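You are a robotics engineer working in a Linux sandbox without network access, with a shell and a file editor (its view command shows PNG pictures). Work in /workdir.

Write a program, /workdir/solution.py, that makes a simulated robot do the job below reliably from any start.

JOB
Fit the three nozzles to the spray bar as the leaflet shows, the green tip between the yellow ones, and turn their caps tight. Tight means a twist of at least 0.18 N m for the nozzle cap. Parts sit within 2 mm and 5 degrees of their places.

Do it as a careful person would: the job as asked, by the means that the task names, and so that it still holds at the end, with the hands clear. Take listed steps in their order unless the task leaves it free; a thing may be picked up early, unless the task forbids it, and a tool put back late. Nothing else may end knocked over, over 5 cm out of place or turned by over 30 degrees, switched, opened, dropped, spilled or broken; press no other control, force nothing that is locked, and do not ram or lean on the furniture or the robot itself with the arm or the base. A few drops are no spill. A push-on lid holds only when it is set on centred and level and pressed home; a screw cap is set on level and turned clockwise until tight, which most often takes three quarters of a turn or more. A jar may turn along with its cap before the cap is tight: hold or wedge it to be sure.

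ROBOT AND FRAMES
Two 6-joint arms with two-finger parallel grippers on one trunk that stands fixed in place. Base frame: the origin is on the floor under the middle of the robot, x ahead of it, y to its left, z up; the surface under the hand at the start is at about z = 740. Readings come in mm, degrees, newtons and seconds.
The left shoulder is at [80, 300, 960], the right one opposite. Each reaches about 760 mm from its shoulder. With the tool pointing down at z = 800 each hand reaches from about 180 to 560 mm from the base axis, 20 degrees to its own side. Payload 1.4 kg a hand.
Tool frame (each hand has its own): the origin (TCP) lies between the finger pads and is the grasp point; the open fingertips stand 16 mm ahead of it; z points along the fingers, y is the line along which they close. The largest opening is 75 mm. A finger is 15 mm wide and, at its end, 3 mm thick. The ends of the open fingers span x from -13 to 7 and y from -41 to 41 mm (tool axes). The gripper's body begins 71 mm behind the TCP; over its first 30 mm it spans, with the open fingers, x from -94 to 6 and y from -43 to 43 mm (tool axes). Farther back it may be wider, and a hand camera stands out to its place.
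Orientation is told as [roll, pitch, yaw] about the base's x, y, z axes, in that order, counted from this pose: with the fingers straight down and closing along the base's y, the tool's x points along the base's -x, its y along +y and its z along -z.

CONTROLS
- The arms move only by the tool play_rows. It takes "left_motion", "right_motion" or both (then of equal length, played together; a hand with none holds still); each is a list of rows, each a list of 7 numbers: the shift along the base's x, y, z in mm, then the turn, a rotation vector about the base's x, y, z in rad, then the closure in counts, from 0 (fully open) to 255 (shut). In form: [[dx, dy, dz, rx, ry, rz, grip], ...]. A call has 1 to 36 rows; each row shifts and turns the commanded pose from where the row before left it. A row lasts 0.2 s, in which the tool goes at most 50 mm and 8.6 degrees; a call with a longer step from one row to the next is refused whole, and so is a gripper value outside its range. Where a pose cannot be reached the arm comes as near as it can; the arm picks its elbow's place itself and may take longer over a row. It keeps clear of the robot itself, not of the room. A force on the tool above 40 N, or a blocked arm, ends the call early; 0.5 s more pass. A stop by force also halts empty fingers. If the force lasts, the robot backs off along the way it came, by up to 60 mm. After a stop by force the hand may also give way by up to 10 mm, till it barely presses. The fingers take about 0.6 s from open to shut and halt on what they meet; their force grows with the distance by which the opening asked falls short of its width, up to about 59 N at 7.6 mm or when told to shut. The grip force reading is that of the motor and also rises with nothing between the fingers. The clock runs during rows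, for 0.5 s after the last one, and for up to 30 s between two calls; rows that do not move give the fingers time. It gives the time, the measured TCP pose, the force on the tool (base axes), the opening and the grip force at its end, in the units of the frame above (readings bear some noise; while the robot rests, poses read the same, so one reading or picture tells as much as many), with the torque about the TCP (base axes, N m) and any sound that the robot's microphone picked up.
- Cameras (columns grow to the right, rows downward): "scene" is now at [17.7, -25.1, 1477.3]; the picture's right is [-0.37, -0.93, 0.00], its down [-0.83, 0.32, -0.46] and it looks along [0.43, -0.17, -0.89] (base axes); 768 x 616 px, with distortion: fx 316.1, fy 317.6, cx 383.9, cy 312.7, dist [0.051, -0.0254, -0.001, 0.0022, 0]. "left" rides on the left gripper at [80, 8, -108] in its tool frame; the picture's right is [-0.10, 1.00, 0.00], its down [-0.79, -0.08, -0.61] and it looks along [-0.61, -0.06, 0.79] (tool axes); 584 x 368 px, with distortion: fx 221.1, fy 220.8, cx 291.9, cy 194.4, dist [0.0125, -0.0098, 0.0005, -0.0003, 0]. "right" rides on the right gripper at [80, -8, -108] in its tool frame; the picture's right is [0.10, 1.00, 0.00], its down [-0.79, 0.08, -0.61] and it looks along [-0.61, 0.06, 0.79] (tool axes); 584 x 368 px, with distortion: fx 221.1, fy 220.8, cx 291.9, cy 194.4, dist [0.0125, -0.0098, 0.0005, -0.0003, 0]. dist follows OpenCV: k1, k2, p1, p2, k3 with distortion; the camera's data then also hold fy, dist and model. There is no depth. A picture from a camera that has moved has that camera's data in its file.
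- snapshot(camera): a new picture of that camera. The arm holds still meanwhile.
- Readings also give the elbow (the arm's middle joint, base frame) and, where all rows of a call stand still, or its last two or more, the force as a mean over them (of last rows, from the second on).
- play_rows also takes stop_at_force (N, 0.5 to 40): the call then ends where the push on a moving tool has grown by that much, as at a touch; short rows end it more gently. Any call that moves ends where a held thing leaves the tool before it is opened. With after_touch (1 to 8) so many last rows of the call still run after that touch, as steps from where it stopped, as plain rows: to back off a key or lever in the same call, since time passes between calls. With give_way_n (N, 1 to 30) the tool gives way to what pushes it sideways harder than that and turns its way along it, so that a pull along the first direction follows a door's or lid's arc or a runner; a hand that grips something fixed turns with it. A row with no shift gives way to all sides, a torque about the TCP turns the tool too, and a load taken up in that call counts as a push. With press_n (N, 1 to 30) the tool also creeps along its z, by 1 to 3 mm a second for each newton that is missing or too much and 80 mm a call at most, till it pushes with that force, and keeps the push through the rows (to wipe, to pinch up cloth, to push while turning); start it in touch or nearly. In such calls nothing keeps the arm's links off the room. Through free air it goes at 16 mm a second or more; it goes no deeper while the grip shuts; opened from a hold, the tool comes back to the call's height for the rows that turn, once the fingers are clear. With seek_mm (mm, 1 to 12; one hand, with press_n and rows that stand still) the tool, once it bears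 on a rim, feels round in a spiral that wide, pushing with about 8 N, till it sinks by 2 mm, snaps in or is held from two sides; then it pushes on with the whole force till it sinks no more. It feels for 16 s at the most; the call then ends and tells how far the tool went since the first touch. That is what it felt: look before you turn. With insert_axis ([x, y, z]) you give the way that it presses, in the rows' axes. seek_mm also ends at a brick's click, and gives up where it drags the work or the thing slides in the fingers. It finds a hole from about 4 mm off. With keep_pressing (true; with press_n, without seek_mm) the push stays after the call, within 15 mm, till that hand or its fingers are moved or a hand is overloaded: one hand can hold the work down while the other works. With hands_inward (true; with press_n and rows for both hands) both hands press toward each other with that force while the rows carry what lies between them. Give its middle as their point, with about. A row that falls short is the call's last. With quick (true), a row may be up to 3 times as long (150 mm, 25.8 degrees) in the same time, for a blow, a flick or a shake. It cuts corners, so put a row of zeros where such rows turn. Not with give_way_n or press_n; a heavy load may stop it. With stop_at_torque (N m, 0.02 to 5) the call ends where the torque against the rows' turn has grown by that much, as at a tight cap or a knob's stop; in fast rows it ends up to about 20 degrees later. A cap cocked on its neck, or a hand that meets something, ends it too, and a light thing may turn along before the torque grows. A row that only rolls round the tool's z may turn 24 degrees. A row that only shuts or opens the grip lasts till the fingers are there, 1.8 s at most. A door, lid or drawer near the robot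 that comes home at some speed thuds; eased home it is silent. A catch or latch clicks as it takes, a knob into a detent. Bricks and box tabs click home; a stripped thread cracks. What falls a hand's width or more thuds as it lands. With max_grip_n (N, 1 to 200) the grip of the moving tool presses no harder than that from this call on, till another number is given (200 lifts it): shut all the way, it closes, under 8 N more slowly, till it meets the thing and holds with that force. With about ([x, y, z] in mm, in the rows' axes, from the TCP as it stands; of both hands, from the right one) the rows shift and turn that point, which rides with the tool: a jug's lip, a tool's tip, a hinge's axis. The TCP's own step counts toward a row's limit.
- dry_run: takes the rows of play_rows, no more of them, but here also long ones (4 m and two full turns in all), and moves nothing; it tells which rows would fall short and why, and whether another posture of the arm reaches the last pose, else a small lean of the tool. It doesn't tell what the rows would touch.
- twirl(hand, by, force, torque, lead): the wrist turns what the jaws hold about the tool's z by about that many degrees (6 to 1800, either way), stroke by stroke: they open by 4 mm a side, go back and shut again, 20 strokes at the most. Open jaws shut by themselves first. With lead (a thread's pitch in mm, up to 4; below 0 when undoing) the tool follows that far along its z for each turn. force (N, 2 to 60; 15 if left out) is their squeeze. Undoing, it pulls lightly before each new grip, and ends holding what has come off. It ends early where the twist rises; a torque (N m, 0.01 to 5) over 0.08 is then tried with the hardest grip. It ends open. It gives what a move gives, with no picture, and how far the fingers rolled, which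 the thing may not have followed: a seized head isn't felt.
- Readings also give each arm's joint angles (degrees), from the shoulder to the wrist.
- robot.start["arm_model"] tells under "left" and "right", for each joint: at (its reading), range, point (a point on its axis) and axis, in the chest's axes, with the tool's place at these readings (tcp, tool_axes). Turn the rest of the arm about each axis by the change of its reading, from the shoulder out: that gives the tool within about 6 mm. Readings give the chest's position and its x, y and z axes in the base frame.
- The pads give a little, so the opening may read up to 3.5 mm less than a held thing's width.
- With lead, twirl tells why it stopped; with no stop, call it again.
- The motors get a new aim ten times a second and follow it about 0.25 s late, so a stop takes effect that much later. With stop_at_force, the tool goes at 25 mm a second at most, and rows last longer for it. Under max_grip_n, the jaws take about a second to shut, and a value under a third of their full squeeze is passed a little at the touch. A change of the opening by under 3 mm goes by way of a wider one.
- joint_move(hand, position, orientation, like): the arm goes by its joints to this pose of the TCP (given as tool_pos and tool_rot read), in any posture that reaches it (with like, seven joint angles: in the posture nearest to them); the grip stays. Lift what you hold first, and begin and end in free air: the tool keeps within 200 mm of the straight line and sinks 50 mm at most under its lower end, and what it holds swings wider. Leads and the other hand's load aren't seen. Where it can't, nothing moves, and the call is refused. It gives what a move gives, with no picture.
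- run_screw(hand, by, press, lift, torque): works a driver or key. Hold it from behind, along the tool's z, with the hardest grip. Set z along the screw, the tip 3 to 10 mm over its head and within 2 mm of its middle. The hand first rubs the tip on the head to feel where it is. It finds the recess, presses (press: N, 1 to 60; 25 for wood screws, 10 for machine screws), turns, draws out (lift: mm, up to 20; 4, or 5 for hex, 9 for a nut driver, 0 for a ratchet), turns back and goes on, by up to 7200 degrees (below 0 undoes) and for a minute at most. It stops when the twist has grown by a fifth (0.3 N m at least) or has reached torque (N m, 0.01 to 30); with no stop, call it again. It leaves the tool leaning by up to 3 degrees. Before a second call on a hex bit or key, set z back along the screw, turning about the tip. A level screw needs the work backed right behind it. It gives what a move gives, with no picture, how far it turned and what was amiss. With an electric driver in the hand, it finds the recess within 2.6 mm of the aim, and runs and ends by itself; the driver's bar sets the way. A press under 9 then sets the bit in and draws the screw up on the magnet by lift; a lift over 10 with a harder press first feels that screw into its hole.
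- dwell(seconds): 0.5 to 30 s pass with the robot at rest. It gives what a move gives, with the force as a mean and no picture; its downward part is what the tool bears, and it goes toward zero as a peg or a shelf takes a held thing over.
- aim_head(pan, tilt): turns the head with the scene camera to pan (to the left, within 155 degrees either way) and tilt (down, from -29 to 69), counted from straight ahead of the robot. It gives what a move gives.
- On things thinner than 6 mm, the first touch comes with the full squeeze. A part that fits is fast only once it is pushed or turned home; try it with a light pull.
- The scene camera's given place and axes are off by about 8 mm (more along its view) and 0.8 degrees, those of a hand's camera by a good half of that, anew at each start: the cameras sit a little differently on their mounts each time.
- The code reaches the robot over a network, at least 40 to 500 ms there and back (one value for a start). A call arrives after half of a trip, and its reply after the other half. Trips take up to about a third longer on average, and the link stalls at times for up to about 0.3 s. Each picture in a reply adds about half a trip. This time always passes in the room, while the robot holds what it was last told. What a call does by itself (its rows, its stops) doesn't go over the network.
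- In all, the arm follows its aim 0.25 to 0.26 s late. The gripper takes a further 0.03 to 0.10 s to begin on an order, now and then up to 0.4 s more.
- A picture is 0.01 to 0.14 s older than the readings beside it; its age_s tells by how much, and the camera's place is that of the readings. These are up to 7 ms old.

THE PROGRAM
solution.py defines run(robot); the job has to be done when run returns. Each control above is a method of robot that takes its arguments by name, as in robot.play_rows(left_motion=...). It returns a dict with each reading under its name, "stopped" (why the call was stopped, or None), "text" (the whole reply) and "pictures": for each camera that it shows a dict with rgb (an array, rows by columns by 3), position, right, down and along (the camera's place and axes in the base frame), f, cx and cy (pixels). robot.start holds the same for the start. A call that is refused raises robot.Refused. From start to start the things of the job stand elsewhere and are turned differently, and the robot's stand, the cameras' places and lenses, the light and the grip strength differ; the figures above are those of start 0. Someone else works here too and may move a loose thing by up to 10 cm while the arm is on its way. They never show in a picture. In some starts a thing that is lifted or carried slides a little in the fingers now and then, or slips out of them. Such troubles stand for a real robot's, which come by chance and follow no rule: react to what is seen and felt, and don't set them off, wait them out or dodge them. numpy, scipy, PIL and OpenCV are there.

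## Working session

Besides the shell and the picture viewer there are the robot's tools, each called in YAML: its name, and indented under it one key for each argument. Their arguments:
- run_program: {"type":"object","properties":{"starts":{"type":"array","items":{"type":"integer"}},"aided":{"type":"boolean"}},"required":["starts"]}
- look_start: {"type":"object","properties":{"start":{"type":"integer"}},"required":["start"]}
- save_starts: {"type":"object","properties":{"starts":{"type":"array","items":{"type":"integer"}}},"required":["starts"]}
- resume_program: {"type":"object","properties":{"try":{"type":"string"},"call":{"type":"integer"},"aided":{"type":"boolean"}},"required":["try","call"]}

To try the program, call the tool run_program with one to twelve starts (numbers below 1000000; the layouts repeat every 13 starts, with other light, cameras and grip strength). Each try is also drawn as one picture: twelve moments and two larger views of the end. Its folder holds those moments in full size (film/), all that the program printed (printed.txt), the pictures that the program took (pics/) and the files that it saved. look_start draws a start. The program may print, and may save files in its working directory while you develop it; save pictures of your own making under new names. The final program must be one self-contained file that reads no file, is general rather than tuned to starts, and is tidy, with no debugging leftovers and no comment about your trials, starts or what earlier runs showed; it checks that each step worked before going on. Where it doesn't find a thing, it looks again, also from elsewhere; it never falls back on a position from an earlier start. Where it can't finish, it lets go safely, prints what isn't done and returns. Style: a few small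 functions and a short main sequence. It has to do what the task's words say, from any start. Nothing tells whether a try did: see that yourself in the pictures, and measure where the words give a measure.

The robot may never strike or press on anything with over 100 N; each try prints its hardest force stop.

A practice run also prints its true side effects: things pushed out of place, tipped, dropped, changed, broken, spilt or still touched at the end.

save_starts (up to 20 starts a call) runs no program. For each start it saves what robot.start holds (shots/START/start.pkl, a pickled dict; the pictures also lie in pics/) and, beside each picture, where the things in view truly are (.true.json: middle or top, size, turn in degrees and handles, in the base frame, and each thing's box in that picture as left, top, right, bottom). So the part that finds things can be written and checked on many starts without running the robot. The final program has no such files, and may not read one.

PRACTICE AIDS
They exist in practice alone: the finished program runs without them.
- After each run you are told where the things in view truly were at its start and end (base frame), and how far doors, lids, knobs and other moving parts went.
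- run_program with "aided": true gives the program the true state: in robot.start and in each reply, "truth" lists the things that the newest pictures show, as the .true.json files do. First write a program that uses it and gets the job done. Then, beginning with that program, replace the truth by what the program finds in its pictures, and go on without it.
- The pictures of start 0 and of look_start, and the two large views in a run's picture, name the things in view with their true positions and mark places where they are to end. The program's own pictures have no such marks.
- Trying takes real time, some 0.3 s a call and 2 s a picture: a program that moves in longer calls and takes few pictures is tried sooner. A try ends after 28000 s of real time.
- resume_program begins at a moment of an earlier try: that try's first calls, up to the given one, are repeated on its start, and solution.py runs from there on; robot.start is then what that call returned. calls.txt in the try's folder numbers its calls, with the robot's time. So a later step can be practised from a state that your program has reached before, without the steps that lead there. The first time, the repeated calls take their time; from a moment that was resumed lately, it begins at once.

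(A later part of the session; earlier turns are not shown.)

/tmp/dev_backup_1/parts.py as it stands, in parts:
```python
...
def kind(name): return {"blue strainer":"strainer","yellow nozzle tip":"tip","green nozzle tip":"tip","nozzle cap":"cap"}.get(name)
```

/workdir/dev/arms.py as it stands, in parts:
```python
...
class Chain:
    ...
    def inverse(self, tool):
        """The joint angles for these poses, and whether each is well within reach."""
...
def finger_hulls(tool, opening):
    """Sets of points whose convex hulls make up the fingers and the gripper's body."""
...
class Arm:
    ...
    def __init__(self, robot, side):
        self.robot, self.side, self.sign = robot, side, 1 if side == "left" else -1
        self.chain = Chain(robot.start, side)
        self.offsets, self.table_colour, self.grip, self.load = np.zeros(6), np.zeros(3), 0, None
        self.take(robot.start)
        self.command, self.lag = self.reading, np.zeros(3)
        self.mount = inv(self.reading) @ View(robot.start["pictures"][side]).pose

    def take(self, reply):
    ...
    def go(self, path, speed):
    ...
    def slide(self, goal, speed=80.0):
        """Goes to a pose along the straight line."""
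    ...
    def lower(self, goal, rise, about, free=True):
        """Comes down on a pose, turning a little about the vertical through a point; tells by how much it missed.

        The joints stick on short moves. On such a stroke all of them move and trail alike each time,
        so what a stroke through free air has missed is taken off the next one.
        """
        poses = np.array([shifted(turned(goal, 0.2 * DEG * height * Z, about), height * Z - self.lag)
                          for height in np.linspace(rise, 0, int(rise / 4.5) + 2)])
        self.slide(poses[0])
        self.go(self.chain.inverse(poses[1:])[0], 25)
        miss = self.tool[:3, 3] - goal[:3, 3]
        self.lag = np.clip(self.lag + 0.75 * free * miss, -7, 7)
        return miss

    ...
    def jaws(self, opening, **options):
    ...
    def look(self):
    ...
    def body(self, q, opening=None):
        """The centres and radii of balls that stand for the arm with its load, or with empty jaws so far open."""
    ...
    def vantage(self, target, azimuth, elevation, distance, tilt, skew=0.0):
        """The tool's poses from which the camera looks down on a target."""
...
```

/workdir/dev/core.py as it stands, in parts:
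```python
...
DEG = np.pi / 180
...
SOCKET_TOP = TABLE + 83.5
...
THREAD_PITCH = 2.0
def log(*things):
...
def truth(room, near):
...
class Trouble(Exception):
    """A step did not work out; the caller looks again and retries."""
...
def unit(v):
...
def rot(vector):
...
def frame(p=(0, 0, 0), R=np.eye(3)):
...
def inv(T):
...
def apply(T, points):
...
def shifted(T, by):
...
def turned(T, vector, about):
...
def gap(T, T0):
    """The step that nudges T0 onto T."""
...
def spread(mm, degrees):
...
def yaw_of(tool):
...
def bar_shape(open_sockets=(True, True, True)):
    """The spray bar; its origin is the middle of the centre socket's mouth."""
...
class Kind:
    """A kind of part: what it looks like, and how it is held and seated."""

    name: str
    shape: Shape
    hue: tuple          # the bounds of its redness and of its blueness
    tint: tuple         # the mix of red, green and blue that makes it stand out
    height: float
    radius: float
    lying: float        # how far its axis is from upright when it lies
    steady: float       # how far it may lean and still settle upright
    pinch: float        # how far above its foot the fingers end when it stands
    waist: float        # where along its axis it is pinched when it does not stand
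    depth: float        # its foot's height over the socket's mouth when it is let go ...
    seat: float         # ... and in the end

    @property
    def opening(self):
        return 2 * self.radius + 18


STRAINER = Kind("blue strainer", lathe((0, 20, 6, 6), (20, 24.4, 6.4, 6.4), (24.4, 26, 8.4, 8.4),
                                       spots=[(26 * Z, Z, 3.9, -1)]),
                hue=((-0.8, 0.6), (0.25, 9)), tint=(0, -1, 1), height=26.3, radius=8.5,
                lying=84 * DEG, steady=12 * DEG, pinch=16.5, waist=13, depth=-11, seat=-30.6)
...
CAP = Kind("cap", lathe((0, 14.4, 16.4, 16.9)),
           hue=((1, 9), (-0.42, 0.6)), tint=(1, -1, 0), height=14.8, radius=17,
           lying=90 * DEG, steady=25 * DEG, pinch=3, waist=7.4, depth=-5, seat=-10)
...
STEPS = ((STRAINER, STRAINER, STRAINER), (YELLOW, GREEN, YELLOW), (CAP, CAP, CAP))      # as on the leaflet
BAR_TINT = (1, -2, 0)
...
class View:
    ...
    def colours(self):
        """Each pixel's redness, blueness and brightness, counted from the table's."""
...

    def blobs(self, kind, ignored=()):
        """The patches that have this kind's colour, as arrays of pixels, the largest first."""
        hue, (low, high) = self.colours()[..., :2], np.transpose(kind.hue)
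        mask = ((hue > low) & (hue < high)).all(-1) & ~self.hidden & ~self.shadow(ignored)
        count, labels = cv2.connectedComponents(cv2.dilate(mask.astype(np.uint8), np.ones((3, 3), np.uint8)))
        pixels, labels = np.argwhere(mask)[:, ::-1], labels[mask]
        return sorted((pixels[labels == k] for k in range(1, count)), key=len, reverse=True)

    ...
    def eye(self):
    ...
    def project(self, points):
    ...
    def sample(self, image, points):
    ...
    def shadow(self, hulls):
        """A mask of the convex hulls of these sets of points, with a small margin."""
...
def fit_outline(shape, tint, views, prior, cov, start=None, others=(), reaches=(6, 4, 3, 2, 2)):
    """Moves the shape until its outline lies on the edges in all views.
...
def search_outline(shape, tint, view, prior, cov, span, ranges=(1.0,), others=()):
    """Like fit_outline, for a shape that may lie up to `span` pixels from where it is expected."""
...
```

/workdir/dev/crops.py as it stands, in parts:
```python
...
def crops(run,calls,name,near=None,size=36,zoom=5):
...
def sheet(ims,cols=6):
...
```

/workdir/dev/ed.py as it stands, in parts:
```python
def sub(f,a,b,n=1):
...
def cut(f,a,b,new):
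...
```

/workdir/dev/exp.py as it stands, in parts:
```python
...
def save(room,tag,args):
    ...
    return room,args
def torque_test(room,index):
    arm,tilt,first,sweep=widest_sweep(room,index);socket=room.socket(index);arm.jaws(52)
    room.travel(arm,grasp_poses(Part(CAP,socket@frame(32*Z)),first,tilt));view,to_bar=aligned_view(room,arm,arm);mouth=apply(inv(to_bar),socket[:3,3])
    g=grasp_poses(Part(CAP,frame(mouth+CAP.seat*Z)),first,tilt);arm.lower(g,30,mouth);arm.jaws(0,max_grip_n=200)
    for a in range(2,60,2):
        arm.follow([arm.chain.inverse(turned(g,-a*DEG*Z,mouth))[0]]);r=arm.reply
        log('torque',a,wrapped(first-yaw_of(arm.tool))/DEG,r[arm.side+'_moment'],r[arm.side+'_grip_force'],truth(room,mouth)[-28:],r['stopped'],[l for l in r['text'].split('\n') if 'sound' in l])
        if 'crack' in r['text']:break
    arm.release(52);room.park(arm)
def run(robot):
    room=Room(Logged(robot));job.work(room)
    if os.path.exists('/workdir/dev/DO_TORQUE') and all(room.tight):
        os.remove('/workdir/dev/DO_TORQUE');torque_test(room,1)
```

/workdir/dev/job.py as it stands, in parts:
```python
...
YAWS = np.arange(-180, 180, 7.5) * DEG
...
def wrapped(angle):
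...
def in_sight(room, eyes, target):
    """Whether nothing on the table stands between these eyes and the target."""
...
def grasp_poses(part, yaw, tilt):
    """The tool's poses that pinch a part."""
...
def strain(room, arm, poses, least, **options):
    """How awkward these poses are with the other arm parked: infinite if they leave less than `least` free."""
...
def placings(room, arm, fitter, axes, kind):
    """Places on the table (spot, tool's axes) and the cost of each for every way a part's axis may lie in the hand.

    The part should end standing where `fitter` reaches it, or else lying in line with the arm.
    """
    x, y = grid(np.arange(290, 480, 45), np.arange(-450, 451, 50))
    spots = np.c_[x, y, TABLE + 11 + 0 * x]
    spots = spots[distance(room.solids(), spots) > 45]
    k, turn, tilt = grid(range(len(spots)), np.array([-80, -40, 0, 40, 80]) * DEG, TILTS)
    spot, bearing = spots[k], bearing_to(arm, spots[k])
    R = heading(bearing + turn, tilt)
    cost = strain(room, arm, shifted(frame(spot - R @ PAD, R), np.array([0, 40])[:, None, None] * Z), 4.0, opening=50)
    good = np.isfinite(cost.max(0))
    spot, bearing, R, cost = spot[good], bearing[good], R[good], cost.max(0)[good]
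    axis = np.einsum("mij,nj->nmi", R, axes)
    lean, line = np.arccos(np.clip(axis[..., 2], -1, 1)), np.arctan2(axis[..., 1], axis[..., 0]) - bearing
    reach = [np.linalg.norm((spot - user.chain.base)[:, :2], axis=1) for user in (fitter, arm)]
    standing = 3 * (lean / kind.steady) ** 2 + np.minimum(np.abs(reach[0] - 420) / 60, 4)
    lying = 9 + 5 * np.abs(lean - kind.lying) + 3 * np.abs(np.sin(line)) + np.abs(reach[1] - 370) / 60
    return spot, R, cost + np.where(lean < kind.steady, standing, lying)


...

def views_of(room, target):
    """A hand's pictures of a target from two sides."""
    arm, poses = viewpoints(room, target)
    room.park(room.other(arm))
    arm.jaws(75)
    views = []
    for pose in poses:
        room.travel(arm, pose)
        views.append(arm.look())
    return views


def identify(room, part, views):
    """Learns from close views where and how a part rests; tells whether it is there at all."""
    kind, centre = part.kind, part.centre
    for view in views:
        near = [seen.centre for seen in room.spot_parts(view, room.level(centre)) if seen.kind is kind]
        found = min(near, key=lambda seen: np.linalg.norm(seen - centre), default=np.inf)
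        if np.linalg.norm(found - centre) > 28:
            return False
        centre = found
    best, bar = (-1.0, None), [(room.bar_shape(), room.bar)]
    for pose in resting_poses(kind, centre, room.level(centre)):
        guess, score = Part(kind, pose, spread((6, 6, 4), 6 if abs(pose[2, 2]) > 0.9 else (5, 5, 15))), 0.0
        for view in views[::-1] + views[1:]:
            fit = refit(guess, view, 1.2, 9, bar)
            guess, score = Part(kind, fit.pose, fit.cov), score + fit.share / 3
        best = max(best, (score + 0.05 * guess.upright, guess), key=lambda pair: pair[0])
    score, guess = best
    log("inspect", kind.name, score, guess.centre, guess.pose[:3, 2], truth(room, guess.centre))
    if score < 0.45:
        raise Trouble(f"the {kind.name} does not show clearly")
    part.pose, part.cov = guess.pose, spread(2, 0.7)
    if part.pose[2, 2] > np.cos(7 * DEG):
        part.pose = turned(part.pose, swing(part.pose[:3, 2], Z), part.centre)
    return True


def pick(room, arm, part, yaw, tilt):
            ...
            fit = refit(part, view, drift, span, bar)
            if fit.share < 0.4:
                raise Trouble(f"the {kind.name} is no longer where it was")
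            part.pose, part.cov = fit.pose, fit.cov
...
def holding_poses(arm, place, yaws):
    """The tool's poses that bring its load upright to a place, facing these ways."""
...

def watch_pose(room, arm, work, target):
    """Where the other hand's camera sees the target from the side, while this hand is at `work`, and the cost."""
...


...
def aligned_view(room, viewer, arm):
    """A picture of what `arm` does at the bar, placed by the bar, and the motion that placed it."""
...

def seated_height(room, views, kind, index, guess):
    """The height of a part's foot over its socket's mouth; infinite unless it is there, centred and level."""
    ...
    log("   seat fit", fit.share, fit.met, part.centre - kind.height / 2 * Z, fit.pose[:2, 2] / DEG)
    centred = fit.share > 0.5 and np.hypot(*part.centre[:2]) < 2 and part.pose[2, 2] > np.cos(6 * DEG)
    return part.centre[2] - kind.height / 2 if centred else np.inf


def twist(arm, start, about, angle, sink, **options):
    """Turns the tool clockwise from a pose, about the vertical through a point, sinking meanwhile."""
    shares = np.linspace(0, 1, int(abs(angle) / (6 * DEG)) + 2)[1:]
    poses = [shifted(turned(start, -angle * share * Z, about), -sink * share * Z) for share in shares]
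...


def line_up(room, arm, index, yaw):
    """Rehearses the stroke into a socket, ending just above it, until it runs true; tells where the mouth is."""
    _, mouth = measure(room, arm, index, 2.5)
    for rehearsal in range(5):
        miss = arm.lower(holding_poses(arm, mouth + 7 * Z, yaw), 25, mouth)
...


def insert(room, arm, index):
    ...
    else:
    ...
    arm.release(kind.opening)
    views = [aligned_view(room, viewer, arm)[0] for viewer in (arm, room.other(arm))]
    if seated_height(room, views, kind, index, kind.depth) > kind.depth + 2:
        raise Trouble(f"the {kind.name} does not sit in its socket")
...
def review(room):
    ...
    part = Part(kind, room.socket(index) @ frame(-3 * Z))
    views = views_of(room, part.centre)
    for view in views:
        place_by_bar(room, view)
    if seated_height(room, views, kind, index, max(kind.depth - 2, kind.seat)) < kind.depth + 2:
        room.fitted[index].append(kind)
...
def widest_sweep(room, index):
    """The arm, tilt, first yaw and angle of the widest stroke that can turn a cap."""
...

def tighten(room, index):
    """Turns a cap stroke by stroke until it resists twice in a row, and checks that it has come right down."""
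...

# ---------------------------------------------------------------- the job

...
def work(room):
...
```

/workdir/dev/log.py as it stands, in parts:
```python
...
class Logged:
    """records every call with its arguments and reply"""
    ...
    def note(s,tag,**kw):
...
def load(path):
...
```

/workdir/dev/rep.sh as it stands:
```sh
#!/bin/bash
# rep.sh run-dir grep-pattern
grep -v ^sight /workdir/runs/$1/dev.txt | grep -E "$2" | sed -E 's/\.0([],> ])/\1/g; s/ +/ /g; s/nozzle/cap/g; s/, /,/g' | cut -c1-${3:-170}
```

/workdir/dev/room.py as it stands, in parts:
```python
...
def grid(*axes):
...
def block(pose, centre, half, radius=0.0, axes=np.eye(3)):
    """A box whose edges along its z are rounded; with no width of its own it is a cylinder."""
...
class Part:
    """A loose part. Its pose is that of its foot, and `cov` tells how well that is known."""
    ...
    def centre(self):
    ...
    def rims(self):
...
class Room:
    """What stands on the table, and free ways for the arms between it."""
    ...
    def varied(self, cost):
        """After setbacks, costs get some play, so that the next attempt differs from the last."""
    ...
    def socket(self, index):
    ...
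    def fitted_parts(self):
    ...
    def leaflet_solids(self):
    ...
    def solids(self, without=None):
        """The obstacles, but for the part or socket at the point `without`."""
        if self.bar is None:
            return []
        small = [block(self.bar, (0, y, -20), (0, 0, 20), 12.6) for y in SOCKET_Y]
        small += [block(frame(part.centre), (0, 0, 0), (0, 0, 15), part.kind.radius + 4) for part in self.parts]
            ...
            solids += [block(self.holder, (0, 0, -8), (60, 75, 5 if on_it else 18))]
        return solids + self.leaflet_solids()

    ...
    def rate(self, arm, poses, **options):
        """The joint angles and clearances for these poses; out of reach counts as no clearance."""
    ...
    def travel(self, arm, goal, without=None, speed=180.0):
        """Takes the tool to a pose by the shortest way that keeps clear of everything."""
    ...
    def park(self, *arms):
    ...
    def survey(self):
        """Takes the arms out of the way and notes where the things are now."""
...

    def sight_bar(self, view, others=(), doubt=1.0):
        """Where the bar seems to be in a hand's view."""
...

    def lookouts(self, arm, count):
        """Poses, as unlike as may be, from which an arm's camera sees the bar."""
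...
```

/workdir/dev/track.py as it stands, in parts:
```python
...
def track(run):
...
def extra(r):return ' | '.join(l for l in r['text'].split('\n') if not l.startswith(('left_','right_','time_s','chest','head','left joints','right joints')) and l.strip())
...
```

View /workdir/z.png

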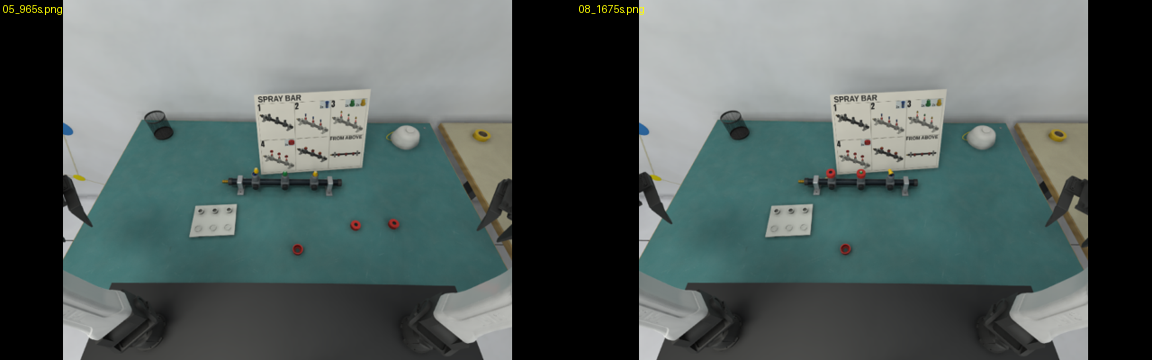

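```bash
cd /workdir/dev; cat > e.py <<'E'
from track import *
import glob,re
near=[]
for run in [f'018_start{st}' for st in (28,29,30,31,37,38)]+['017_start14','016_start22']:
  T=list(track(run));S=load(f'../runs/{run}/log.pkl')[0][2]
  class R:start=S
  arms={s:Arm(R,s) for s in ('left','right')}
  for n,s,m,g,q,qm,r in T:
    P,rad=arms[s].body(qm*DEG,40);v=np.where((np.abs(P[:,1])<230)&(P[:,2]<1020),P[:,0]-rad,999);k=v.argmin()
    if 'body' in extra(r):print(run[-2:],n,s[0],round(v[k]),k-len(rad),P[k].round(),'wrist',P[-1].round(),P[-3].round())
    elif m>2 and n>60:near.append((round(v[k]),run[-2:],n,s[0],k-len(rad),P[k].round(),P[-1].round()))
near.sort(key=lambda t:t[0])
for t in near[:12]:print(*t)
E
python3 e.py | sed 's/\. / /g; s/  */ /g'
```

```text
31 624 r 161 -13 [ 179 -131 860.] wrist [252 -85 967.] [ 227 -112 1031.]
31 854 r 146 -13 [164 -36 872.] wrist [262 -30 968.] [ 253 -41 1041.]
31 928 r 163 -13 [ 181 -131 859.] wrist [254 -86 967.] [ 228 -114 1031.]
31 997 l 156 -13 [174 114 867.] wrist [229 60 981.] [ 206 94 1043.]
31 1405 l 149 -13 [167 73 869.] wrist [256 21 959.] [ 245 37 1031.]
37 274 r 156 -13 [ 174 -135 870.] wrist [252 -94 976.] [ 228 -120 1041.]
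108 28 375 l -10 [ 158 202 1018.] [ 459 -103 1032.]
109 28 367 l -10 [ 159 203 1019.] [ 464 -96 1032.]
109 28 373 l -10 [ 159 203 1019.] [ 462 -97 1028.]
110 28 368 l -10 [ 160 204 1017.] [ 469 -93 1012.]
110 28 372 l -10 [ 160 204 1017.] [ 467 -93 1001.]
110 28 374 l -10 [ 160 204 1018.] [ 468 -93 1010.]
110 28 376 l -10 [ 160 203 1017.] [ 468 -94 1000.]
110 28 380 l -10 [ 160 200 1013.] [ 463 -103 1032.]
110 28 386 l -10 [ 160 198 1009.] [ 462 -107 1037.]
111 28 381 l -10 [ 161 201 1012.] [ 469 -99 1013.]
111 28 390 l -10 [ 161 202 1015.] [ 467 -97 1040.]
112 28 385 l -10 [ 162 201 1011.] [ 471 -98 1009.]
```

```bash
cd /workdir/dev; bash rep.sh 018_start38 '==|inspect' 120 | sed -n 13,20p; cat > e.py <<'E'
from tplan import *
import exp,pickle
from PIL import Image,ImageDraw
L=load('../runs/018_start38/log.pkl');import glob
f=sorted(glob.glob('../runs/018_start38/ck*_advance.pkl'),key=lambda f:int(f.split('ck')[1].split('_')[0]))[-1];n0=int(f.split('ck')[1].split('_')[0])
room=pickle.load(open(f,'rb'))[0]
S=[(k,r) for n,k,r in L if n=='snapshot' and r['n']>n0]
class R:
    def aim_head(**k):pass
    def snapshot(**k):return S[0][1]
room.robot=R;room.park=lambda *a:None;room.survey()
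print([(p.kind.name,p.centre.round()) for p in room.parts])
Image.fromarray(S[0][1]['pictures']['scene']['rgb']).crop((150,170,450,370)).resize((900,600),Image.BICUBIC).save('../z.png')
E
python3 e.py
```

```text
== advance call 208 wall 477 cpu 47
inspect green tip 0.93 [382.24 298.96 757.68] [0.02 0.01 1. ] <green [382,296,757] t0 y-62>
== recover call 226 wall 521 cpu 54
== advance call 231 wall 527 cpu 54
inspect green tip 0.94 [381.87 299.51 758.46] [ 0.01 -0.01 1. ] <green [382,296,757] t0 y-62>
== recover call 248 wall 564 cpu 60
== advance call 253 wall 570 cpu 60
inspect yellow tip 0.96 [396.52 42.58 750.82] [ 0.01 -0. 1. ] <yellow [397,40,749] t0 y-102>
[('green tip', array([384., 296., 751.])), ('cap', array([ 338., -351.,  749.])), ('cap', array([ 467., -383.,  749.])), ('cap', array([ 668., -377.,  749.]))]
```

View /workdir/z.png

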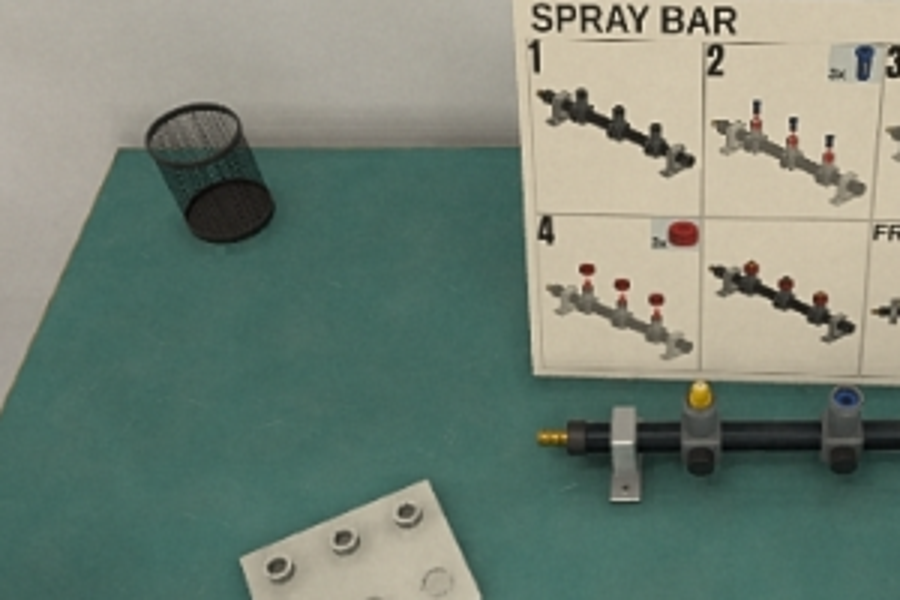

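```bash
cd /workdir/dev; bash rep.sh 018_start38 '.' 120 | awk '/call 208/{f=1} f' | head -16; bash rep.sh 018_start38 'seen' 120 | tail -22 | cut -d' ' -f3 | tr '\n' ' '; for s in 28 37; do bash rep.sh 018_start$s '.' 120 | grep -B3 TROUBLE | grep -v == ; done; python3 -c "
from crops import *
sheet(crops('018_start38',[*range(209,227),*range(232,249)],'green',size=32,zoom=4),6)"
```

```text
== advance call 208 wall 477 cpu 47
inspect green tip 0.93 [382.24 298.96 757.68] [0.02 0.01 1. ] <green [382,296,757] t0 y-62>
plan green tip [382.24 298.96 757.68] -> 1 1.31 left 0 45 True
 seen 0.59 [381.22 298.22 758.6 ]
 pick 15 [ -0.85 -0.91 -29.85] [0. 0. 0.]
 seen 0.41 [381.97 299.21 758.45]
 pick 0 [ 3.71 1.45 -14.67] [-2.21 -0.34 -0.36]
TROUBLE the green tip is no longer where it was
== recover call 226 wall 521 cpu 54
== advance call 231 wall 527 cpu 54
inspect green tip 0.94 [381.87 299.51 758.46] [ 0.01 -0.01 1. ] <green [382,296,757] t0 y-62>
plan green tip [381.87 299.51 758.46] -> 1 1.41 left 7.5 45 True
 seen 0.67 [382.35 298.85 758.06]
 pick 15 [ 1.02 -0.98 -30.77] [0. 0. 0.]
 seen 0.52 [383.17 299.94 757.41]
 pick 0 [ 3.61 3.02 -15.49] [-1.77 -1.79 -0.12]
0.41 0.67 0.52 0.86 0.88 0.83 0.68 0.51 0.7 0.56 0.62 0.45 0.71 0.68 0.7 0.71 0.43 0.71 0.67 0.51 0.7 0.45  seat reach [8.43]
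 seated <blue s [540,-160,806] t0 y134>
TROUBLE the yellow tip is no longer where it was
--
 seat fit 0.8 83.27 [ 0.21 0.09 -3.12] [ 0.45 -0.03]
 seated <blue s [541,-160,806] t0 y133> <yellow [540,-160,829] t0 y-107>
TROUBLE the cap is no longer where it was
 set down 2.22 [290. -50. 751.] 50 5 [ 1.42 2.11 -1.46]
 stands <green [292,-54,749] t0 y-34>
TROUBLE the right arm did not get there: it fell short
--
 seat fit 0.71 55 [-0.03 -0.08 -3.47] [-0.06 -0.18]
 seated <blue s [541,-10,806] t0 y-56> <yellow [540,-10,829] t0 y-118>
TROUBLE the cap is no longer where it was
--
 miss [ 1.43 0.19 -0.63] <yellow [540,210,829] t0 y-127> <cap [541,210,839] t1 y-65>
 miss [0.33 0.35 0.11] <yellow [540,210,829] t0 y-127> <cap [539,210,839] t1 y-65>
 down [ 0.73 -0.02 3.51] <yellow [540,210,829] t0 y-129> <cap [540,210,827] t0 y-65>
TROUBLE a hand's camera does not find the bar
```

View /workdir/z.png

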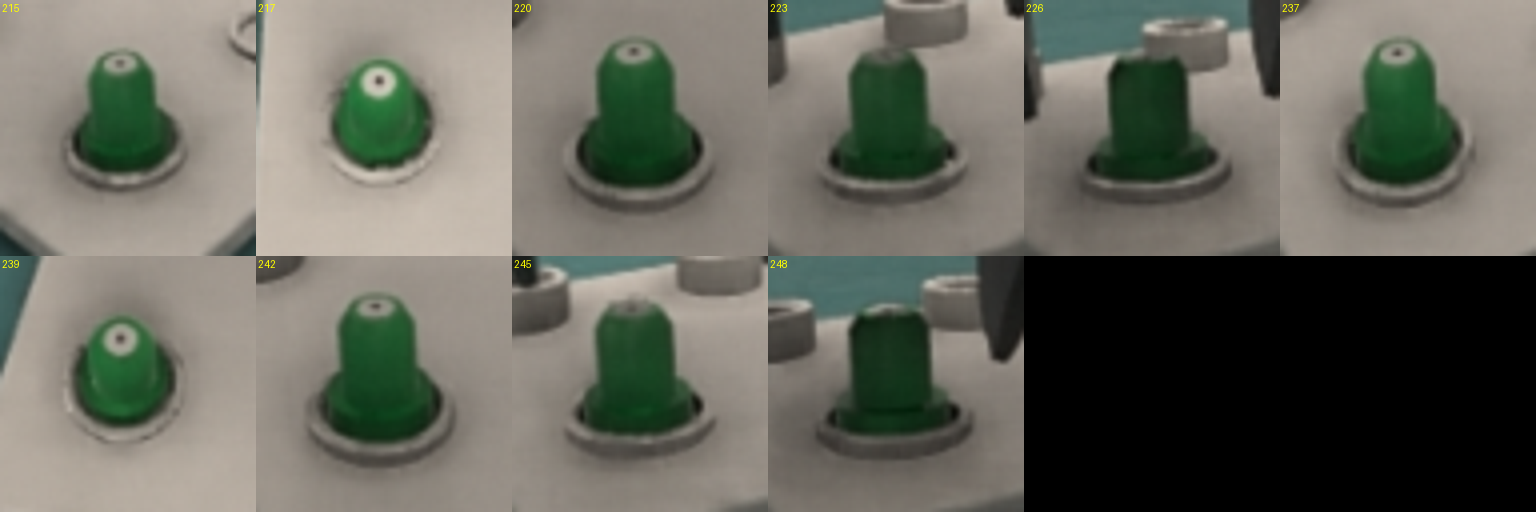

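```bash
cd /workdir/dev; cat > shares.py <<'E'
import sys,re,numpy as np,collections
D=collections.defaultdict(list)
for d in sys.argv[1:]:
    kind=''
    for l in open(d+'/dev.txt'):
        w=l.split()
        if not w:continue
        if w[0]=='plan':kind=w[1]
        if w[0]=='tighten':kind='tight'
        if w[0] in('seen','load'):D[w[0],kind].append(float(w[1]))
        if w[:2]==['seat','fit']:D['seat',kind].append(float(w[2]))
        if w[0]=='inspect':D['inspect',w[1]].append(float(w[2] if w[1]=='cap' else w[3]))
        if w[0]=='sight':D['sight',''].append(float(w[2]))
        if w[0]=='bar':D['bar',''].append(float(w[1]));D['barmet',''].append(float(w[2]))
for k in sorted(D):v=np.sort(D[k]);print(*k,len(v),v[:4],round(np.median(v),2))
E
python3 shares.py ../runs/018_*; bash rep.sh 018_start37 '==' | sed -n 22,26p; bash rep.sh 018_start31 '.' | grep -A1 "not find"
```

```text
inspect blue 20 [0.88 0.9  0.9  0.92] 0.98
inspect cap 28 [0.97 0.99 1.   1.  ] 1.03
inspect green 19 [0.71 0.76 0.81 0.86] 0.91
inspect yellow 12 [0.88 0.89 0.9  0.91] 0.93
load blue 40 [0.54 0.58 0.6  0.61] 0.66
load cap 96 [0.51 0.62 0.65 0.69] 0.89
load green 16 [0.71 0.77 0.79 0.83] 0.86
load yellow 36 [0.58 0.7  0.74 0.77] 0.86
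seat cap 18 [0.52 0.67 0.75 0.8 ] 0.82
seat green 5 [0.67 0.69 0.74 0.74] 0.74
seat tight 22 [0.55 0.76 0.79 0.8 ] 0.84
seat yellow 12 [0.69 0.7  0.71 0.73] 0.76
seen blue 66 [0.5  0.6  0.68 0.68] 0.84
seen cap 92 [0.86 0.88 0.88 0.88] 0.94
seen green 46 [0.41 0.43 0.45 0.45] 0.71
seen yellow 39 [0.71 0.71 0.73 0.73] 0.82
sight  96 [0.77 0.78 0.78 0.78] 0.89
== review call 429 wall 870 cpu 109
== advance call 438 wall 889 cpu 112
== insert call 457 wall 931 cpu 117
== advance call 475 wall 975 cpu 119
== insert call 498 wall 1026 cpu 125
TROUBLE a hand's camera does not find the bar
== recover call 1219 wall 2602 cpu 246
```

```bash
cd /workdir/dev; cat > pics.py <<'E'
# pics.py run call call ... -> z.png
import sys
from crops import *
S={r['n']:r['pictures'][k['camera']]['rgb'] for n,k,r in load(f'/workdir/runs/{sys.argv[1]}/log.pkl') if n=='snapshot'}
ims=[]
for c in map(int,sys.argv[2:]):
    n=max(n for n in S if n<=c);im=Image.fromarray(S[n]);ImageDraw.Draw(im).text((2,2),str(n),fill='yellow');ims.append(im)
sheet(ims,2)
E
bash rep.sh 018_start37 '==|stations' | grep -B2 -A1 "call 42[0-9]" | head -5; python3 pics.py 018_start37 423 424; cp ../z.png ../m0.png; python3 pics.py 018_start31 1218 1219; python3 mont.py 1 1 - ../m0.png ../z.png
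```

```text
== insert call 404 wall 826 cpu 107
stations 1.82 -7.5 [444.67 131.98 894.34]
== recover call 424 wall 865 cpu 109
== review call 429 wall 870 cpu 109
== advance call 438 wall 889 cpu 112
```

View /workdir/z.png

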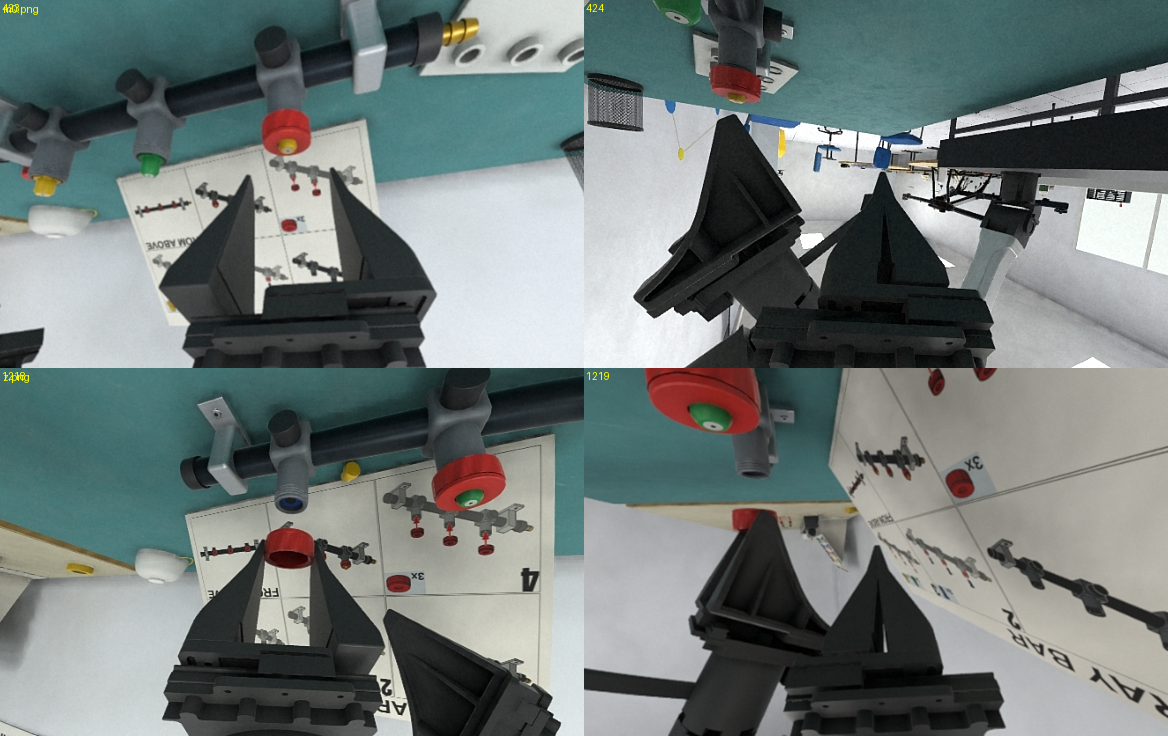

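```bash
cd /workdir/dev; cat > events.py <<'E'
# moves of things that the robot did not make, slips, sounds
import sys,numpy as np
from log import load
def events(d):
    L=load(d+'/log.pkl');pos={};out=[];W={'left':75,'right':75};P={}
    for n,k,r in L:
        if n=='note':continue
        for s in W:
            if s+'_width' in r:W[s]=r[s+'_width'];P[s]=np.array(r[s+'_tool_pos'])
        tx=r.get('text','')
        for l in tx.split('\n'):
            if l.startswith(('sound','heard','microphone')) or 'thud' in l or 'crack' in l:out.append(f"{r.get('n')}:{l[:60]}")
        if r.get('stopped') and 'torque grew' not in r['stopped']:out.append(f"{r['n']}:STOP {r['stopped'][:110]}")
        T=r.get('truth') or []
        for name in {t['name'] for t in T}:
            now=[(np.array(t['centre']),t['tilt']) for t in T if t['name']==name];old=pos.setdefault(name,[])
            free=list(range(len(old)));new=[]
            for c,t in now:
                j=[j for j in free if np.linalg.norm(old[j][0]-c)<6]
                if j:free.remove(j[0]);old[j[0]]=(c,t,old[j[0]][2],old[j[0]][3])
                else:new.append((c,t))
            for c,t in new:
                held=min(np.linalg.norm(c-p) for p in P.values())<32
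                limit={'blue strainer':3,'yellow nozzle tip':2,'nozzle cap':3}.get(name,1)
                if len(old)<limit and not held:old.append((c,t,False,0));continue
                if not free:continue
                j=min(free,key=lambda j:np.linalg.norm(old[j][0]-c)-300*old[j][2]);free.remove(j)
                seated=abs(c[0]-540)<3 and c[2]>800
                if not held and not seated and not (old[j][2] and np.linalg.norm(c-old[j][0])<12):
                    e=f"{r.get('n')}:{name.replace('nozzle ','')[:6]} {'fell' if old[j][2] else 'moved'} {old[j][0].astype(int).tolist()}>{c.astype(int).tolist()} t{t}"
                    out.append(e.replace(', ',','))
                old[j]=(c,t,held,0)
            for j,o in enumerate(old):
                if j not in free:old[j]=(o[0],o[1],min(np.linalg.norm(o[0]-p) for p in P.values())<32,0)
    return out
if __name__=='__main__':
    for d in sys.argv[1:]:print(d[-11:],'; '.join(events(d))[:900])
E
python3 events.py ../runs/018_* ../runs/017_*
```

```text
018_start28 360:yellow fell [538,-161,838]>[543,-155,855] t2; 362:yellow fell [540,-160,840]>[543,-156,857] t2; 398:cap moved [470,-251,748]>[451,-189,748] t0; 399:cap moved [451,-189,748]>[444,-169,748] t2
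018_start29 69:blue s moved [687,27,754]>[685,28,786] t1; 94:blue s moved [538,-40,845]>[537,-34,861] t3; 122:blue s moved [491,-54,754]>[488,-55,789] t1; 123:blue s moved [488,-55,789]>[536,-148,866] t1; 132:blue s moved [540,-152,845]>[535,-148,861] t2; 160:blue s moved [474,-131,754]>[471,-131,790] t2; 161:blue s moved [471,-131,790]>[537,-256,870] t2; 170:blue s moved [540,-261,844]>[535,-257,865] t4; 248:green  moved [378,171,750]>[376,170,784] t1; 258:green  fell [541,-150,845]>[535,-147,861] t1; 260:green  fell [540,-149,841]>[534,-150,860] t1; 262:green  fell [539,-150,840]>[536,-148,863] t2; 291:yellow moved [492,-13,750]>[490,-11,785] t1; 292:yellow moved [490,-11,785]>[543,-255,869] t1; 297:yellow moved [543,-255,868]>[537,-257,862] t2; 301:yellow moved [541,-259,841]>[536,-257,861] t2; 303:yellow moved [540,-260,840]>[537,-257,861] t2
018_start30 
018_start31 370:cap moved [452,-195,748]>[498,-215,748] t0; 401:cap fell [333,-49,758]>[352,-25,748] t180; 650:yellow moved [550,107,834]>[593,106,751] t151; 651:yellow moved [593,106,751]>[569,137,749] t0; 1186:heard: thud; 1186:yellow fell [558,-105,826]>[605,-70,748] t102
018_start37 374:cap moved [481,-109,748]>[434,-104,748] t0; 375:cap moved [434,-104,748]>[421,-103,748] t0; 376:cap moved [421,-103,748]>[398,-100,748] t0
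018_start38 104:yellow moved [468,37,749]>[397,40,749] t0
017_start14 
017_start17 102:blue s moved [627,8,753]>[596,-66,750] t70; 103:blue s moved [596,-66,750]>[591,-78,748] t79
```

```bash
cd /workdir/dev; sed -i 's/<32/<42/g' events.py; cat > e.py <<'E'
from ed import *
cut('core.py','    def blobs(self, kind, ignored=()):','        count, labels','''    def mask(self, kind):
        hue, (low, high) = self.colours()[..., :2], np.transpose(kind.hue)
        return ((hue > low) & (hue < high)).all(-1) & ~self.hidden

    def coverage(self, kind, points):
        """How much of the hull of these points has this kind's colour."""
        hull = self.shadow([points]) & ~self.hidden
        return self.mask(kind)[hull].sum() / max(hull.sum(), 1)

    def blobs(self, kind, ignored=()):
        """The patches that have this kind's colour, as arrays of pixels, the largest first."""
        mask = self.mask(kind) & ~self.shadow(ignored)
''')
sub('arms.py','''        self.command, self.lag = self.reading, np.zeros(3)
''','''        self.command, self.lag = self.reading, np.zeros(3)
        self.to_bar = np.eye(4)      # what was left of the arm's error when its camera last saw the bar
''')
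sub('arms.py','self.lag = np.clip(self.lag + 0.75 * free * miss, -7, 7)','self.lag = np.clip(self.lag + free * np.clip(0.75 * miss, -3, 3), -8, 8)')
sub('arms.py','''    @property
    def q(self):''','''    @property
    def torque(self):
        """The twist on the tool against a clockwise turn, the joints' friction included."""
        return self.reply[self.side + "_moment"][2]

    @property
    def q(self):''')
sub('room.py','''        if self.bar is None:
            return []
        small =''','''        trunk = block(np.eye(4), (0, 0, 800), (170, 160, 130))
        if self.bar is None:
            return [trunk]
        small =''')
sub('room.py','return solids + self.leaflet_solids()','return solids + self.leaflet_solids() + [trunk]')
sub('job.py','''    return spot, R, cost + np.where(''','''    return spot, R, cost + (spot[:, 0] < 300) + np.where(''')
sub('job.py','def views_of(room','''def present(view, kind, fit):
    """Whether a fitted part is really there: its outline must lie on edges, and its colour within it."""
    coverage = view.coverage(kind, Part(kind, fit.pose).rims())
    log("   cover", kind.name[:3], coverage, fit.share)
    return fit.share > 0.2 and fit.share + coverage > 0.7


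def views_of(room''')
sub('job.py','def identify(room','''def right_way_up(cap, views):
    """A cap's outline is the same either way up, but its open side is dark within a narrow rim."""
    view = max(views, key=lambda view: abs(unit(view.eye - cap.centre) @ cap.pose[:3, 2]))
    from_top = (view.eye - cap.centre) @ cap.pose[:3, 2] > 0
    ring = rot(np.outer(np.arange(24) * 15 * DEG, Z)) @ X
    inner, rim = (np.median(view.sample(view.rgb[..., 0], apply(cap.pose, r * ring + from_top * CAP.height * Z)))
                  for r in (10, 14.8))
    log("   face", inner / rim)
    return turned(cap.pose, np.pi * cap.pose[:3, 0], cap.centre) if (inner < 0.85 * rim) == from_top else cap.pose


def identify(room''')
sub('job.py','''    part.pose, part.cov = guess.pose, spread(2, 0.7)
''','''    part.pose, part.cov = right_way_up(guess, views) if kind is CAP else guess.pose, spread(2, 0.7)
''')
sub('job.py','''            if fit.share < 0.4:
                raise Trouble(f"the {kind.name} is no longer where it was")''','''            if not present(view, kind, fit):
                raise Trouble(f"the {kind.name} is no longer where it was")''')
cut('job.py','def watch_pose(room','def seated_height','''def watch_poses(room, arm, work, target):
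    """The best cost and the best few poses at which the other hand sees a target from the side of this hand's work."""
    other, q = room.other(arm), arm.chain.inverse(work)[0]
    turn, elevation, far, below, skew = grid(np.arange(45, 136, 15) * DEG, np.array([15, 25]) * DEG,
                                             (180, 220, 260, 310, 370), np.array([8, 22]) * DEG,
                                             np.array([-30, 0, 30]) * DEG)
    poses = other.vantage(target, yaw_of(work) + arm.sign * turn, elevation, far, 52 * DEG + below - elevation, skew)
    clear = room.rate(other, poses, opening=0, other_at=q)[1]
    cost = far / 200 / np.sin(turn) + 0.2 * np.abs(skew) + 0.3 * ((skew == 0) & (below < 0.2))
    cost[(clear < 25) | ~in_sight(room, (poses @ other.mount)[:, :3, 3], target + 12 * Z)] = np.inf
    sides = [np.where(turn == side, cost, np.inf) for side in np.unique(turn)]
    return cost.min(), [poses[side.argmin()] for side in sorted(sides, key=min) if np.isfinite(side.min())][:3]


def take_stations(room, arm, index):
    """Brings the load over a socket and the other hand's camera beside it; tells the yaw it chose."""
    mouth, other = room.socket(index)[:3, 3], room.other(arm)
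    poses = np.array([holding_poses(arm, mouth + height * Z, YAWS) for height in (arm.load.kind.depth, 32)])
    cost = room.varied(strain(room, arm, poses, 3.0, without=mouth).max(0))
    options = [(watch_poses(room, arm, poses[0, k], mouth), k) for k in np.argsort(cost)[:7] if np.isfinite(cost[k])]
    options = [(cost[k] + far, k, watches) for (far, watches), k in options if watches]
    if not options:
        raise Trouble(f"the {arm.side} hand cannot bring the {arm.load.kind.name} to its socket")
    _, k, watches = min(options, key=lambda option: option[0])
    log("stations", _, YAWS[k] / DEG, watches[0][:3, 3])
    room.travel(arm, poses[1, k])
    other.jaws(0)
    for watch in watches:
        room.travel(other, watch)
        if room.place_by_bar(other, room.look(other)):
            return YAWS[k]
    raise Trouble(f"the {other.side} camera does not find the bar")


def placed_view(room, arm):
    """A hand's picture, set right by the bar in it."""
    view = room.look(arm)
    if not room.place_by_bar(arm, view):
        raise Trouble(f"the {arm.side} camera does not find the bar")
    return view


def station_views(room, arm):
    """The pictures of the hand that works at a socket and of the one that has stayed beside it."""
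    side = room.look(room.other(arm))
    side.pose = room.other(arm).to_bar @ side.pose
    return [placed_view(room, arm), side]


def measure(room, arm, index, degrees):
    """Learns from both hands' cameras how the load sits in the hand; tells where the socket's mouth is for the arm."""
    views, kind, bar = station_views(room, arm), arm.load.kind, [(room.bar_shape(), room.bar)]
    held = arm.to_bar @ arm.tool @ arm.load.pose
    start = search_outline(kind.shape, kind.tint, views[0], held, spread(3, degrees), 14, others=bar).pose
    fit = fit_outline(kind.shape, kind.tint, views, held, spread(4, degrees), start, bar, (8, 6, 4, 3, 2, 2))
    room.robot.note("measure", views=[(v.pose, v.hidden) for v in views], pose=fit.pose, bar=room.bar, kind=kind.name)
    log("   load", fit.share, int(fit.met), (inv(room.socket(index)) @ fit.pose)[:3, 3], fit.pose[:2, 2] / DEG, "moved", gap(fit.pose, held)[:3], truth(room, fit.pose[:3, 3]))
    if arm.opening < 7 or not present(views[0], kind, fit):
        raise Trouble(f"the {kind.name} is not in the hand as it was picked")
    arm.load.pose = inv(arm.to_bar @ arm.tool) @ fit.pose
    return apply(inv(arm.to_bar), room.socket(index)[:3, 3])


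''')
sub('job.py','_, mouth = measure(','mouth = measure(',2)
sub('job.py','for rehearsal in range(5):','for rehearsal in range(6):')
sub('job.py','''    views = [aligned_view(room, viewer, arm)[0] for viewer in (arm, room.other(arm))]
    if seated_height(room, views, kind, index, kind.depth) > kind.depth + 2:''','''    if seated_height(room, station_views(room, arm), kind, index, kind.depth) > kind.depth + 2:''')
cut('room.py','    def sight_bar(self','    def lookouts','''    def look(self, arm):
        view, other = arm.look(), self.other(arm)
        view.hidden |= view.shadow(finger_hulls(other.tool, other.opening))
        return view

    def sight_bar(self, view, doubt=1.0):
        """Where the bar seems to be in a hand's view."""
        others = [(part.kind.shape, part.pose) for part in self.fitted_parts() if part.kind is not STRAINER]
        others += [(arm.load.kind.shape, arm.tool @ arm.load.pose) for arm in self.arms if arm.load]
        cov = spread(12 * doubt, 2.5 * doubt)
        return search_outline(self.bar_shape(), BAR_TINT, view, self.bar, cov, int(12 * doubt), others=others)

    def place_by_bar(self, arm, view):
        """Sets the pose of a hand's picture right by the bar in it; tells whether the bar showed well enough."""
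        fit = self.sight_bar(view)
        log("   bar", fit.share, fit.met, gap(fit.pose, self.bar)[:3])
        if fit.share < 0.45 or fit.met < 25:
            return False
        arm.to_bar = self.bar @ inv(fit.pose)
        view.pose = arm.to_bar @ view.pose
        return True

''')
sub('job.py','''def views_of(room, target):''','''def views_of(room, target, look=Room.look):''')
sub('job.py','''        views.append(arm.look())
    return views''','''        views.append(look(room, arm))
    return views''')
sub('job.py','''    views = views_of(room, part.centre)
    for view in views:
        place_by_bar(room, view)
''','''    views = views_of(room, part.centre, placed_view)
''')
cut('job.py','    centred = fit.share > 0.5','def twist','''    if fit.share < 0.45 or np.hypot(*part.centre[:2]) > 2 or part.pose[2, 2] < np.cos(6 * DEG):
        return np.inf
    if kind is CAP:
        tip = Part(STEPS[1][index], socket @ frame(STEPS[1][index].seat * Z))
        log("   nose", np.array([view.coverage(tip.kind, tip.rims()[tip.rims()[:, 2] > SOCKET_TOP + 9]) for view in views]))
    return part.centre[2] - kind.height / 2


''')
cut('job.py','def tighten(room','# ---------------------------------------------------------------- the job','''def cap_height(room, arm, index, yaws, tilt, guess):
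    """Looks at a cap from above these yaws and tells its height on the socket."""
    views = []
    for yaw in yaws:
        room.travel(arm, grasp_poses(Part(CAP, room.socket(index) @ frame(32 * Z)), yaw, tilt))
        views.append(placed_view(room, arm))
    return seated_height(room, views, CAP, index, guess)


def snug(arm, start, about, sweep):
    """Twists on in small steps with the hardest grip; tells whether the cap resists well beyond what tight means."""
    arm.jaws(0, max_grip_n=200)
    for angle in np.arange(3 * DEG, min(sweep, 48 * DEG), 3 * DEG):
        arm.go([arm.chain.inverse(turned(start, -angle * Z, about))[0]], 150)
        log("   snug", angle / DEG, arm.torque, truth(room_, about)[-28:])
        if arm.torque > 0.6:
            break
    return arm.torque > 0.45


def tighten(room, index):
    """Turns a cap stroke by stroke until it resists, makes it snug, and checks that it has come right down."""
    arm, tilt, first, sweep = widest_sweep(room, index)
    middle = first - sweep / 2
    room.park(room.other(arm))
    arm.jaws(CAP.opening)
    height = cap_height(room, arm, index, (first - sweep, middle), tilt, CAP.depth - 2)
    log("tighten", arm.side, tilt / DEG, first / DEG, sweep / DEG, height)
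    if height > CAP.depth + 2.5:
        room.fitted[index].remove(CAP)
        room.unsure = CAP, index
        raise Trouble("the cap is not on its socket")
    mouth, resists, tight = apply(inv(arm.to_bar), room.socket(index)[:3, 3]), False, False

    def grasp(yaw):
        return grasp_poses(Part(CAP, frame(mouth + max(height, CAP.seat) * Z)), yaw, tilt)

    arm.lower(grasp(middle), 30, mouth)
    for _ in range(int(1800 * DEG / sweep) + 3):
        now = first + wrapped(yaw_of(arm.tool) - first)
        twist(arm, grasp(now), mouth, now - first, 0)
        if resists:
            resists, tight = False, snug(arm, grasp(first), mouth, sweep)
        else:
            arm.jaws(0, max_grip_n=40)
            resists = twist(arm, grasp(first), mouth, sweep, 2.5, stop_at_torque=0.3) or arm.torque > 0.35
        height -= THREAD_PITCH * wrapped(first - yaw_of(arm.tool)) / (2 * np.pi)
        log("  stroke", arm.opening, wrapped(first - yaw_of(arm.tool)) / DEG, arm.torque, arm.reply[arm.side + "_contact_force"], str(resists)[:60], truth(room, mouth)[-28:])
        arm.jaws(CAP.opening)
        if tight:
            break
    arm.slide(shifted(arm.tool, 40 * Z), 60)
    if not tight or cap_height(room, arm, index, (first, middle), tilt, CAP.seat) > CAP.seat + 1.5:
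        raise Trouble("the cap has not come tight")
    log("  tight", truth(room, mouth))
    room.tight[index] = True


''')
sub('job.py',', truth(room_, about)[-28:])',')')
sub('job.py','shares = np.linspace(0, 1, int(abs(angle) / (6 * DEG)) + 2)[1:]','shares = np.linspace(0, 1, int(abs(angle) / (7 * DEG)) + 2)[1:]')
cut('exp.py','def torque_test','def run(robot)','')
cut('exp.py','def run(robot)',None,'def run(robot):job.work(Room(Logged(robot)))\n')
E
python3 e.py; grep -n "aligned_view\|watch_pose(" *.py | grep -v "^e.py"; cat > e.py <<'E'
# face test on logged views
from job import *
import core,pickle,glob,sys,job,exp
from log import load
out=[]
job.log=lambda *a:out.append(a) if 'face' in a[0] else None
for run in ('018_start31','018_start29','018_start37'):
  L=load(f'../runs/{run}/log.pkl');st=L[0][2]
  for f in sorted(glob.glob(f'../runs/{run}/ck*_advance.pkl'),key=lambda f:int(f.split('ck')[1].split('_')[0])):
    n0=int(f.split('ck')[1].split('_')[0]);room=pickle.load(open(f,'rb'))[0]
    if not all(len(k)>=2 for k in room.fitted):continue
    views=[];last=None;sc=None
    for n,k,r in L:
        if n=='note' or r.get('n',0)<=n0:continue
        if n=='play_rows':last=r
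        if n=='snapshot' and k['camera']!='scene':
            arm=room.arms[k['camera']=='right'];arm.take(last)
            class R:
                def snapshot(**kw):return r
            arm.robot=R;views.append(arm.look());T=r['truth']
            if len(views)==2:break
    c=min([t for t in T if 'cap' in t['name'] and t['centre'][2]<800],key=lambda t:np.linalg.norm(views[-1].project(np.array(t['centre']))-(292,130)),default=None)
    if not c:continue
    p=Part(CAP,frame(np.array(c['centre'])-7.4*Z),spread(9,1));out.clear()
    try:ok=identify(room,p,views)
    except Trouble:ok=False
    print(f"{c['tilt']}:{out[0][1]:.2f}:{p.pose[2,2]:.0f}" if ok else 'x',end=' ')
E
python3 e.py
```

```text
Traceback (most recent call last):
  File "/workdir/dev/e.py", line 25, in <module>
    try:ok=identify(room,p,views)
           ~~~~~~~~^^^^^^^^^^^^^^
  File "/workdir/dev/job.py", line 207, in identify
    log("inspect", kind.name, score, guess.centre, guess.pose[:3, 2], truth(room, guess.centre))
                                                                      ~~~~~^^^^^^^^^^^^^^^^^^^^
  File "/workdir/dev/core.py", line 33, in truth
    return " ".join(f"<{t['name'][:6]} {t['centre']} t{t['tilt']} y{t['yaw']}>" for t in room.robot._truth
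                                                                                         ^^^^^^^^^^^^^^^^^
AttributeError: 'NoneType' object has no attribute '_truth'
```

```bash
cd /workdir/dev; sed -i 's/^out=\[\]/out=[];job.truth=lambda *a:""/' e.py; python3 e.py
```

```text
0:1.03:1 0:1.02:1 180:0.41:-1 180:0.45:-1 0:1.07:1 180:0.40:-1 180:0.37:-1 180:0.44:-1 180:0.41:-1 180:0.56:-1 x 0:1.02:1 0:1.04:1 0:1.02:1 0:1.00:1 0:1.03:1 0:1.05:1 0:1.02:1 
```

```bash
cd /workdir/dev; sed -i 's/inner < 0.85 \* rim/inner < 0.8 * rim/' job.py
```

```text
(no output)
```

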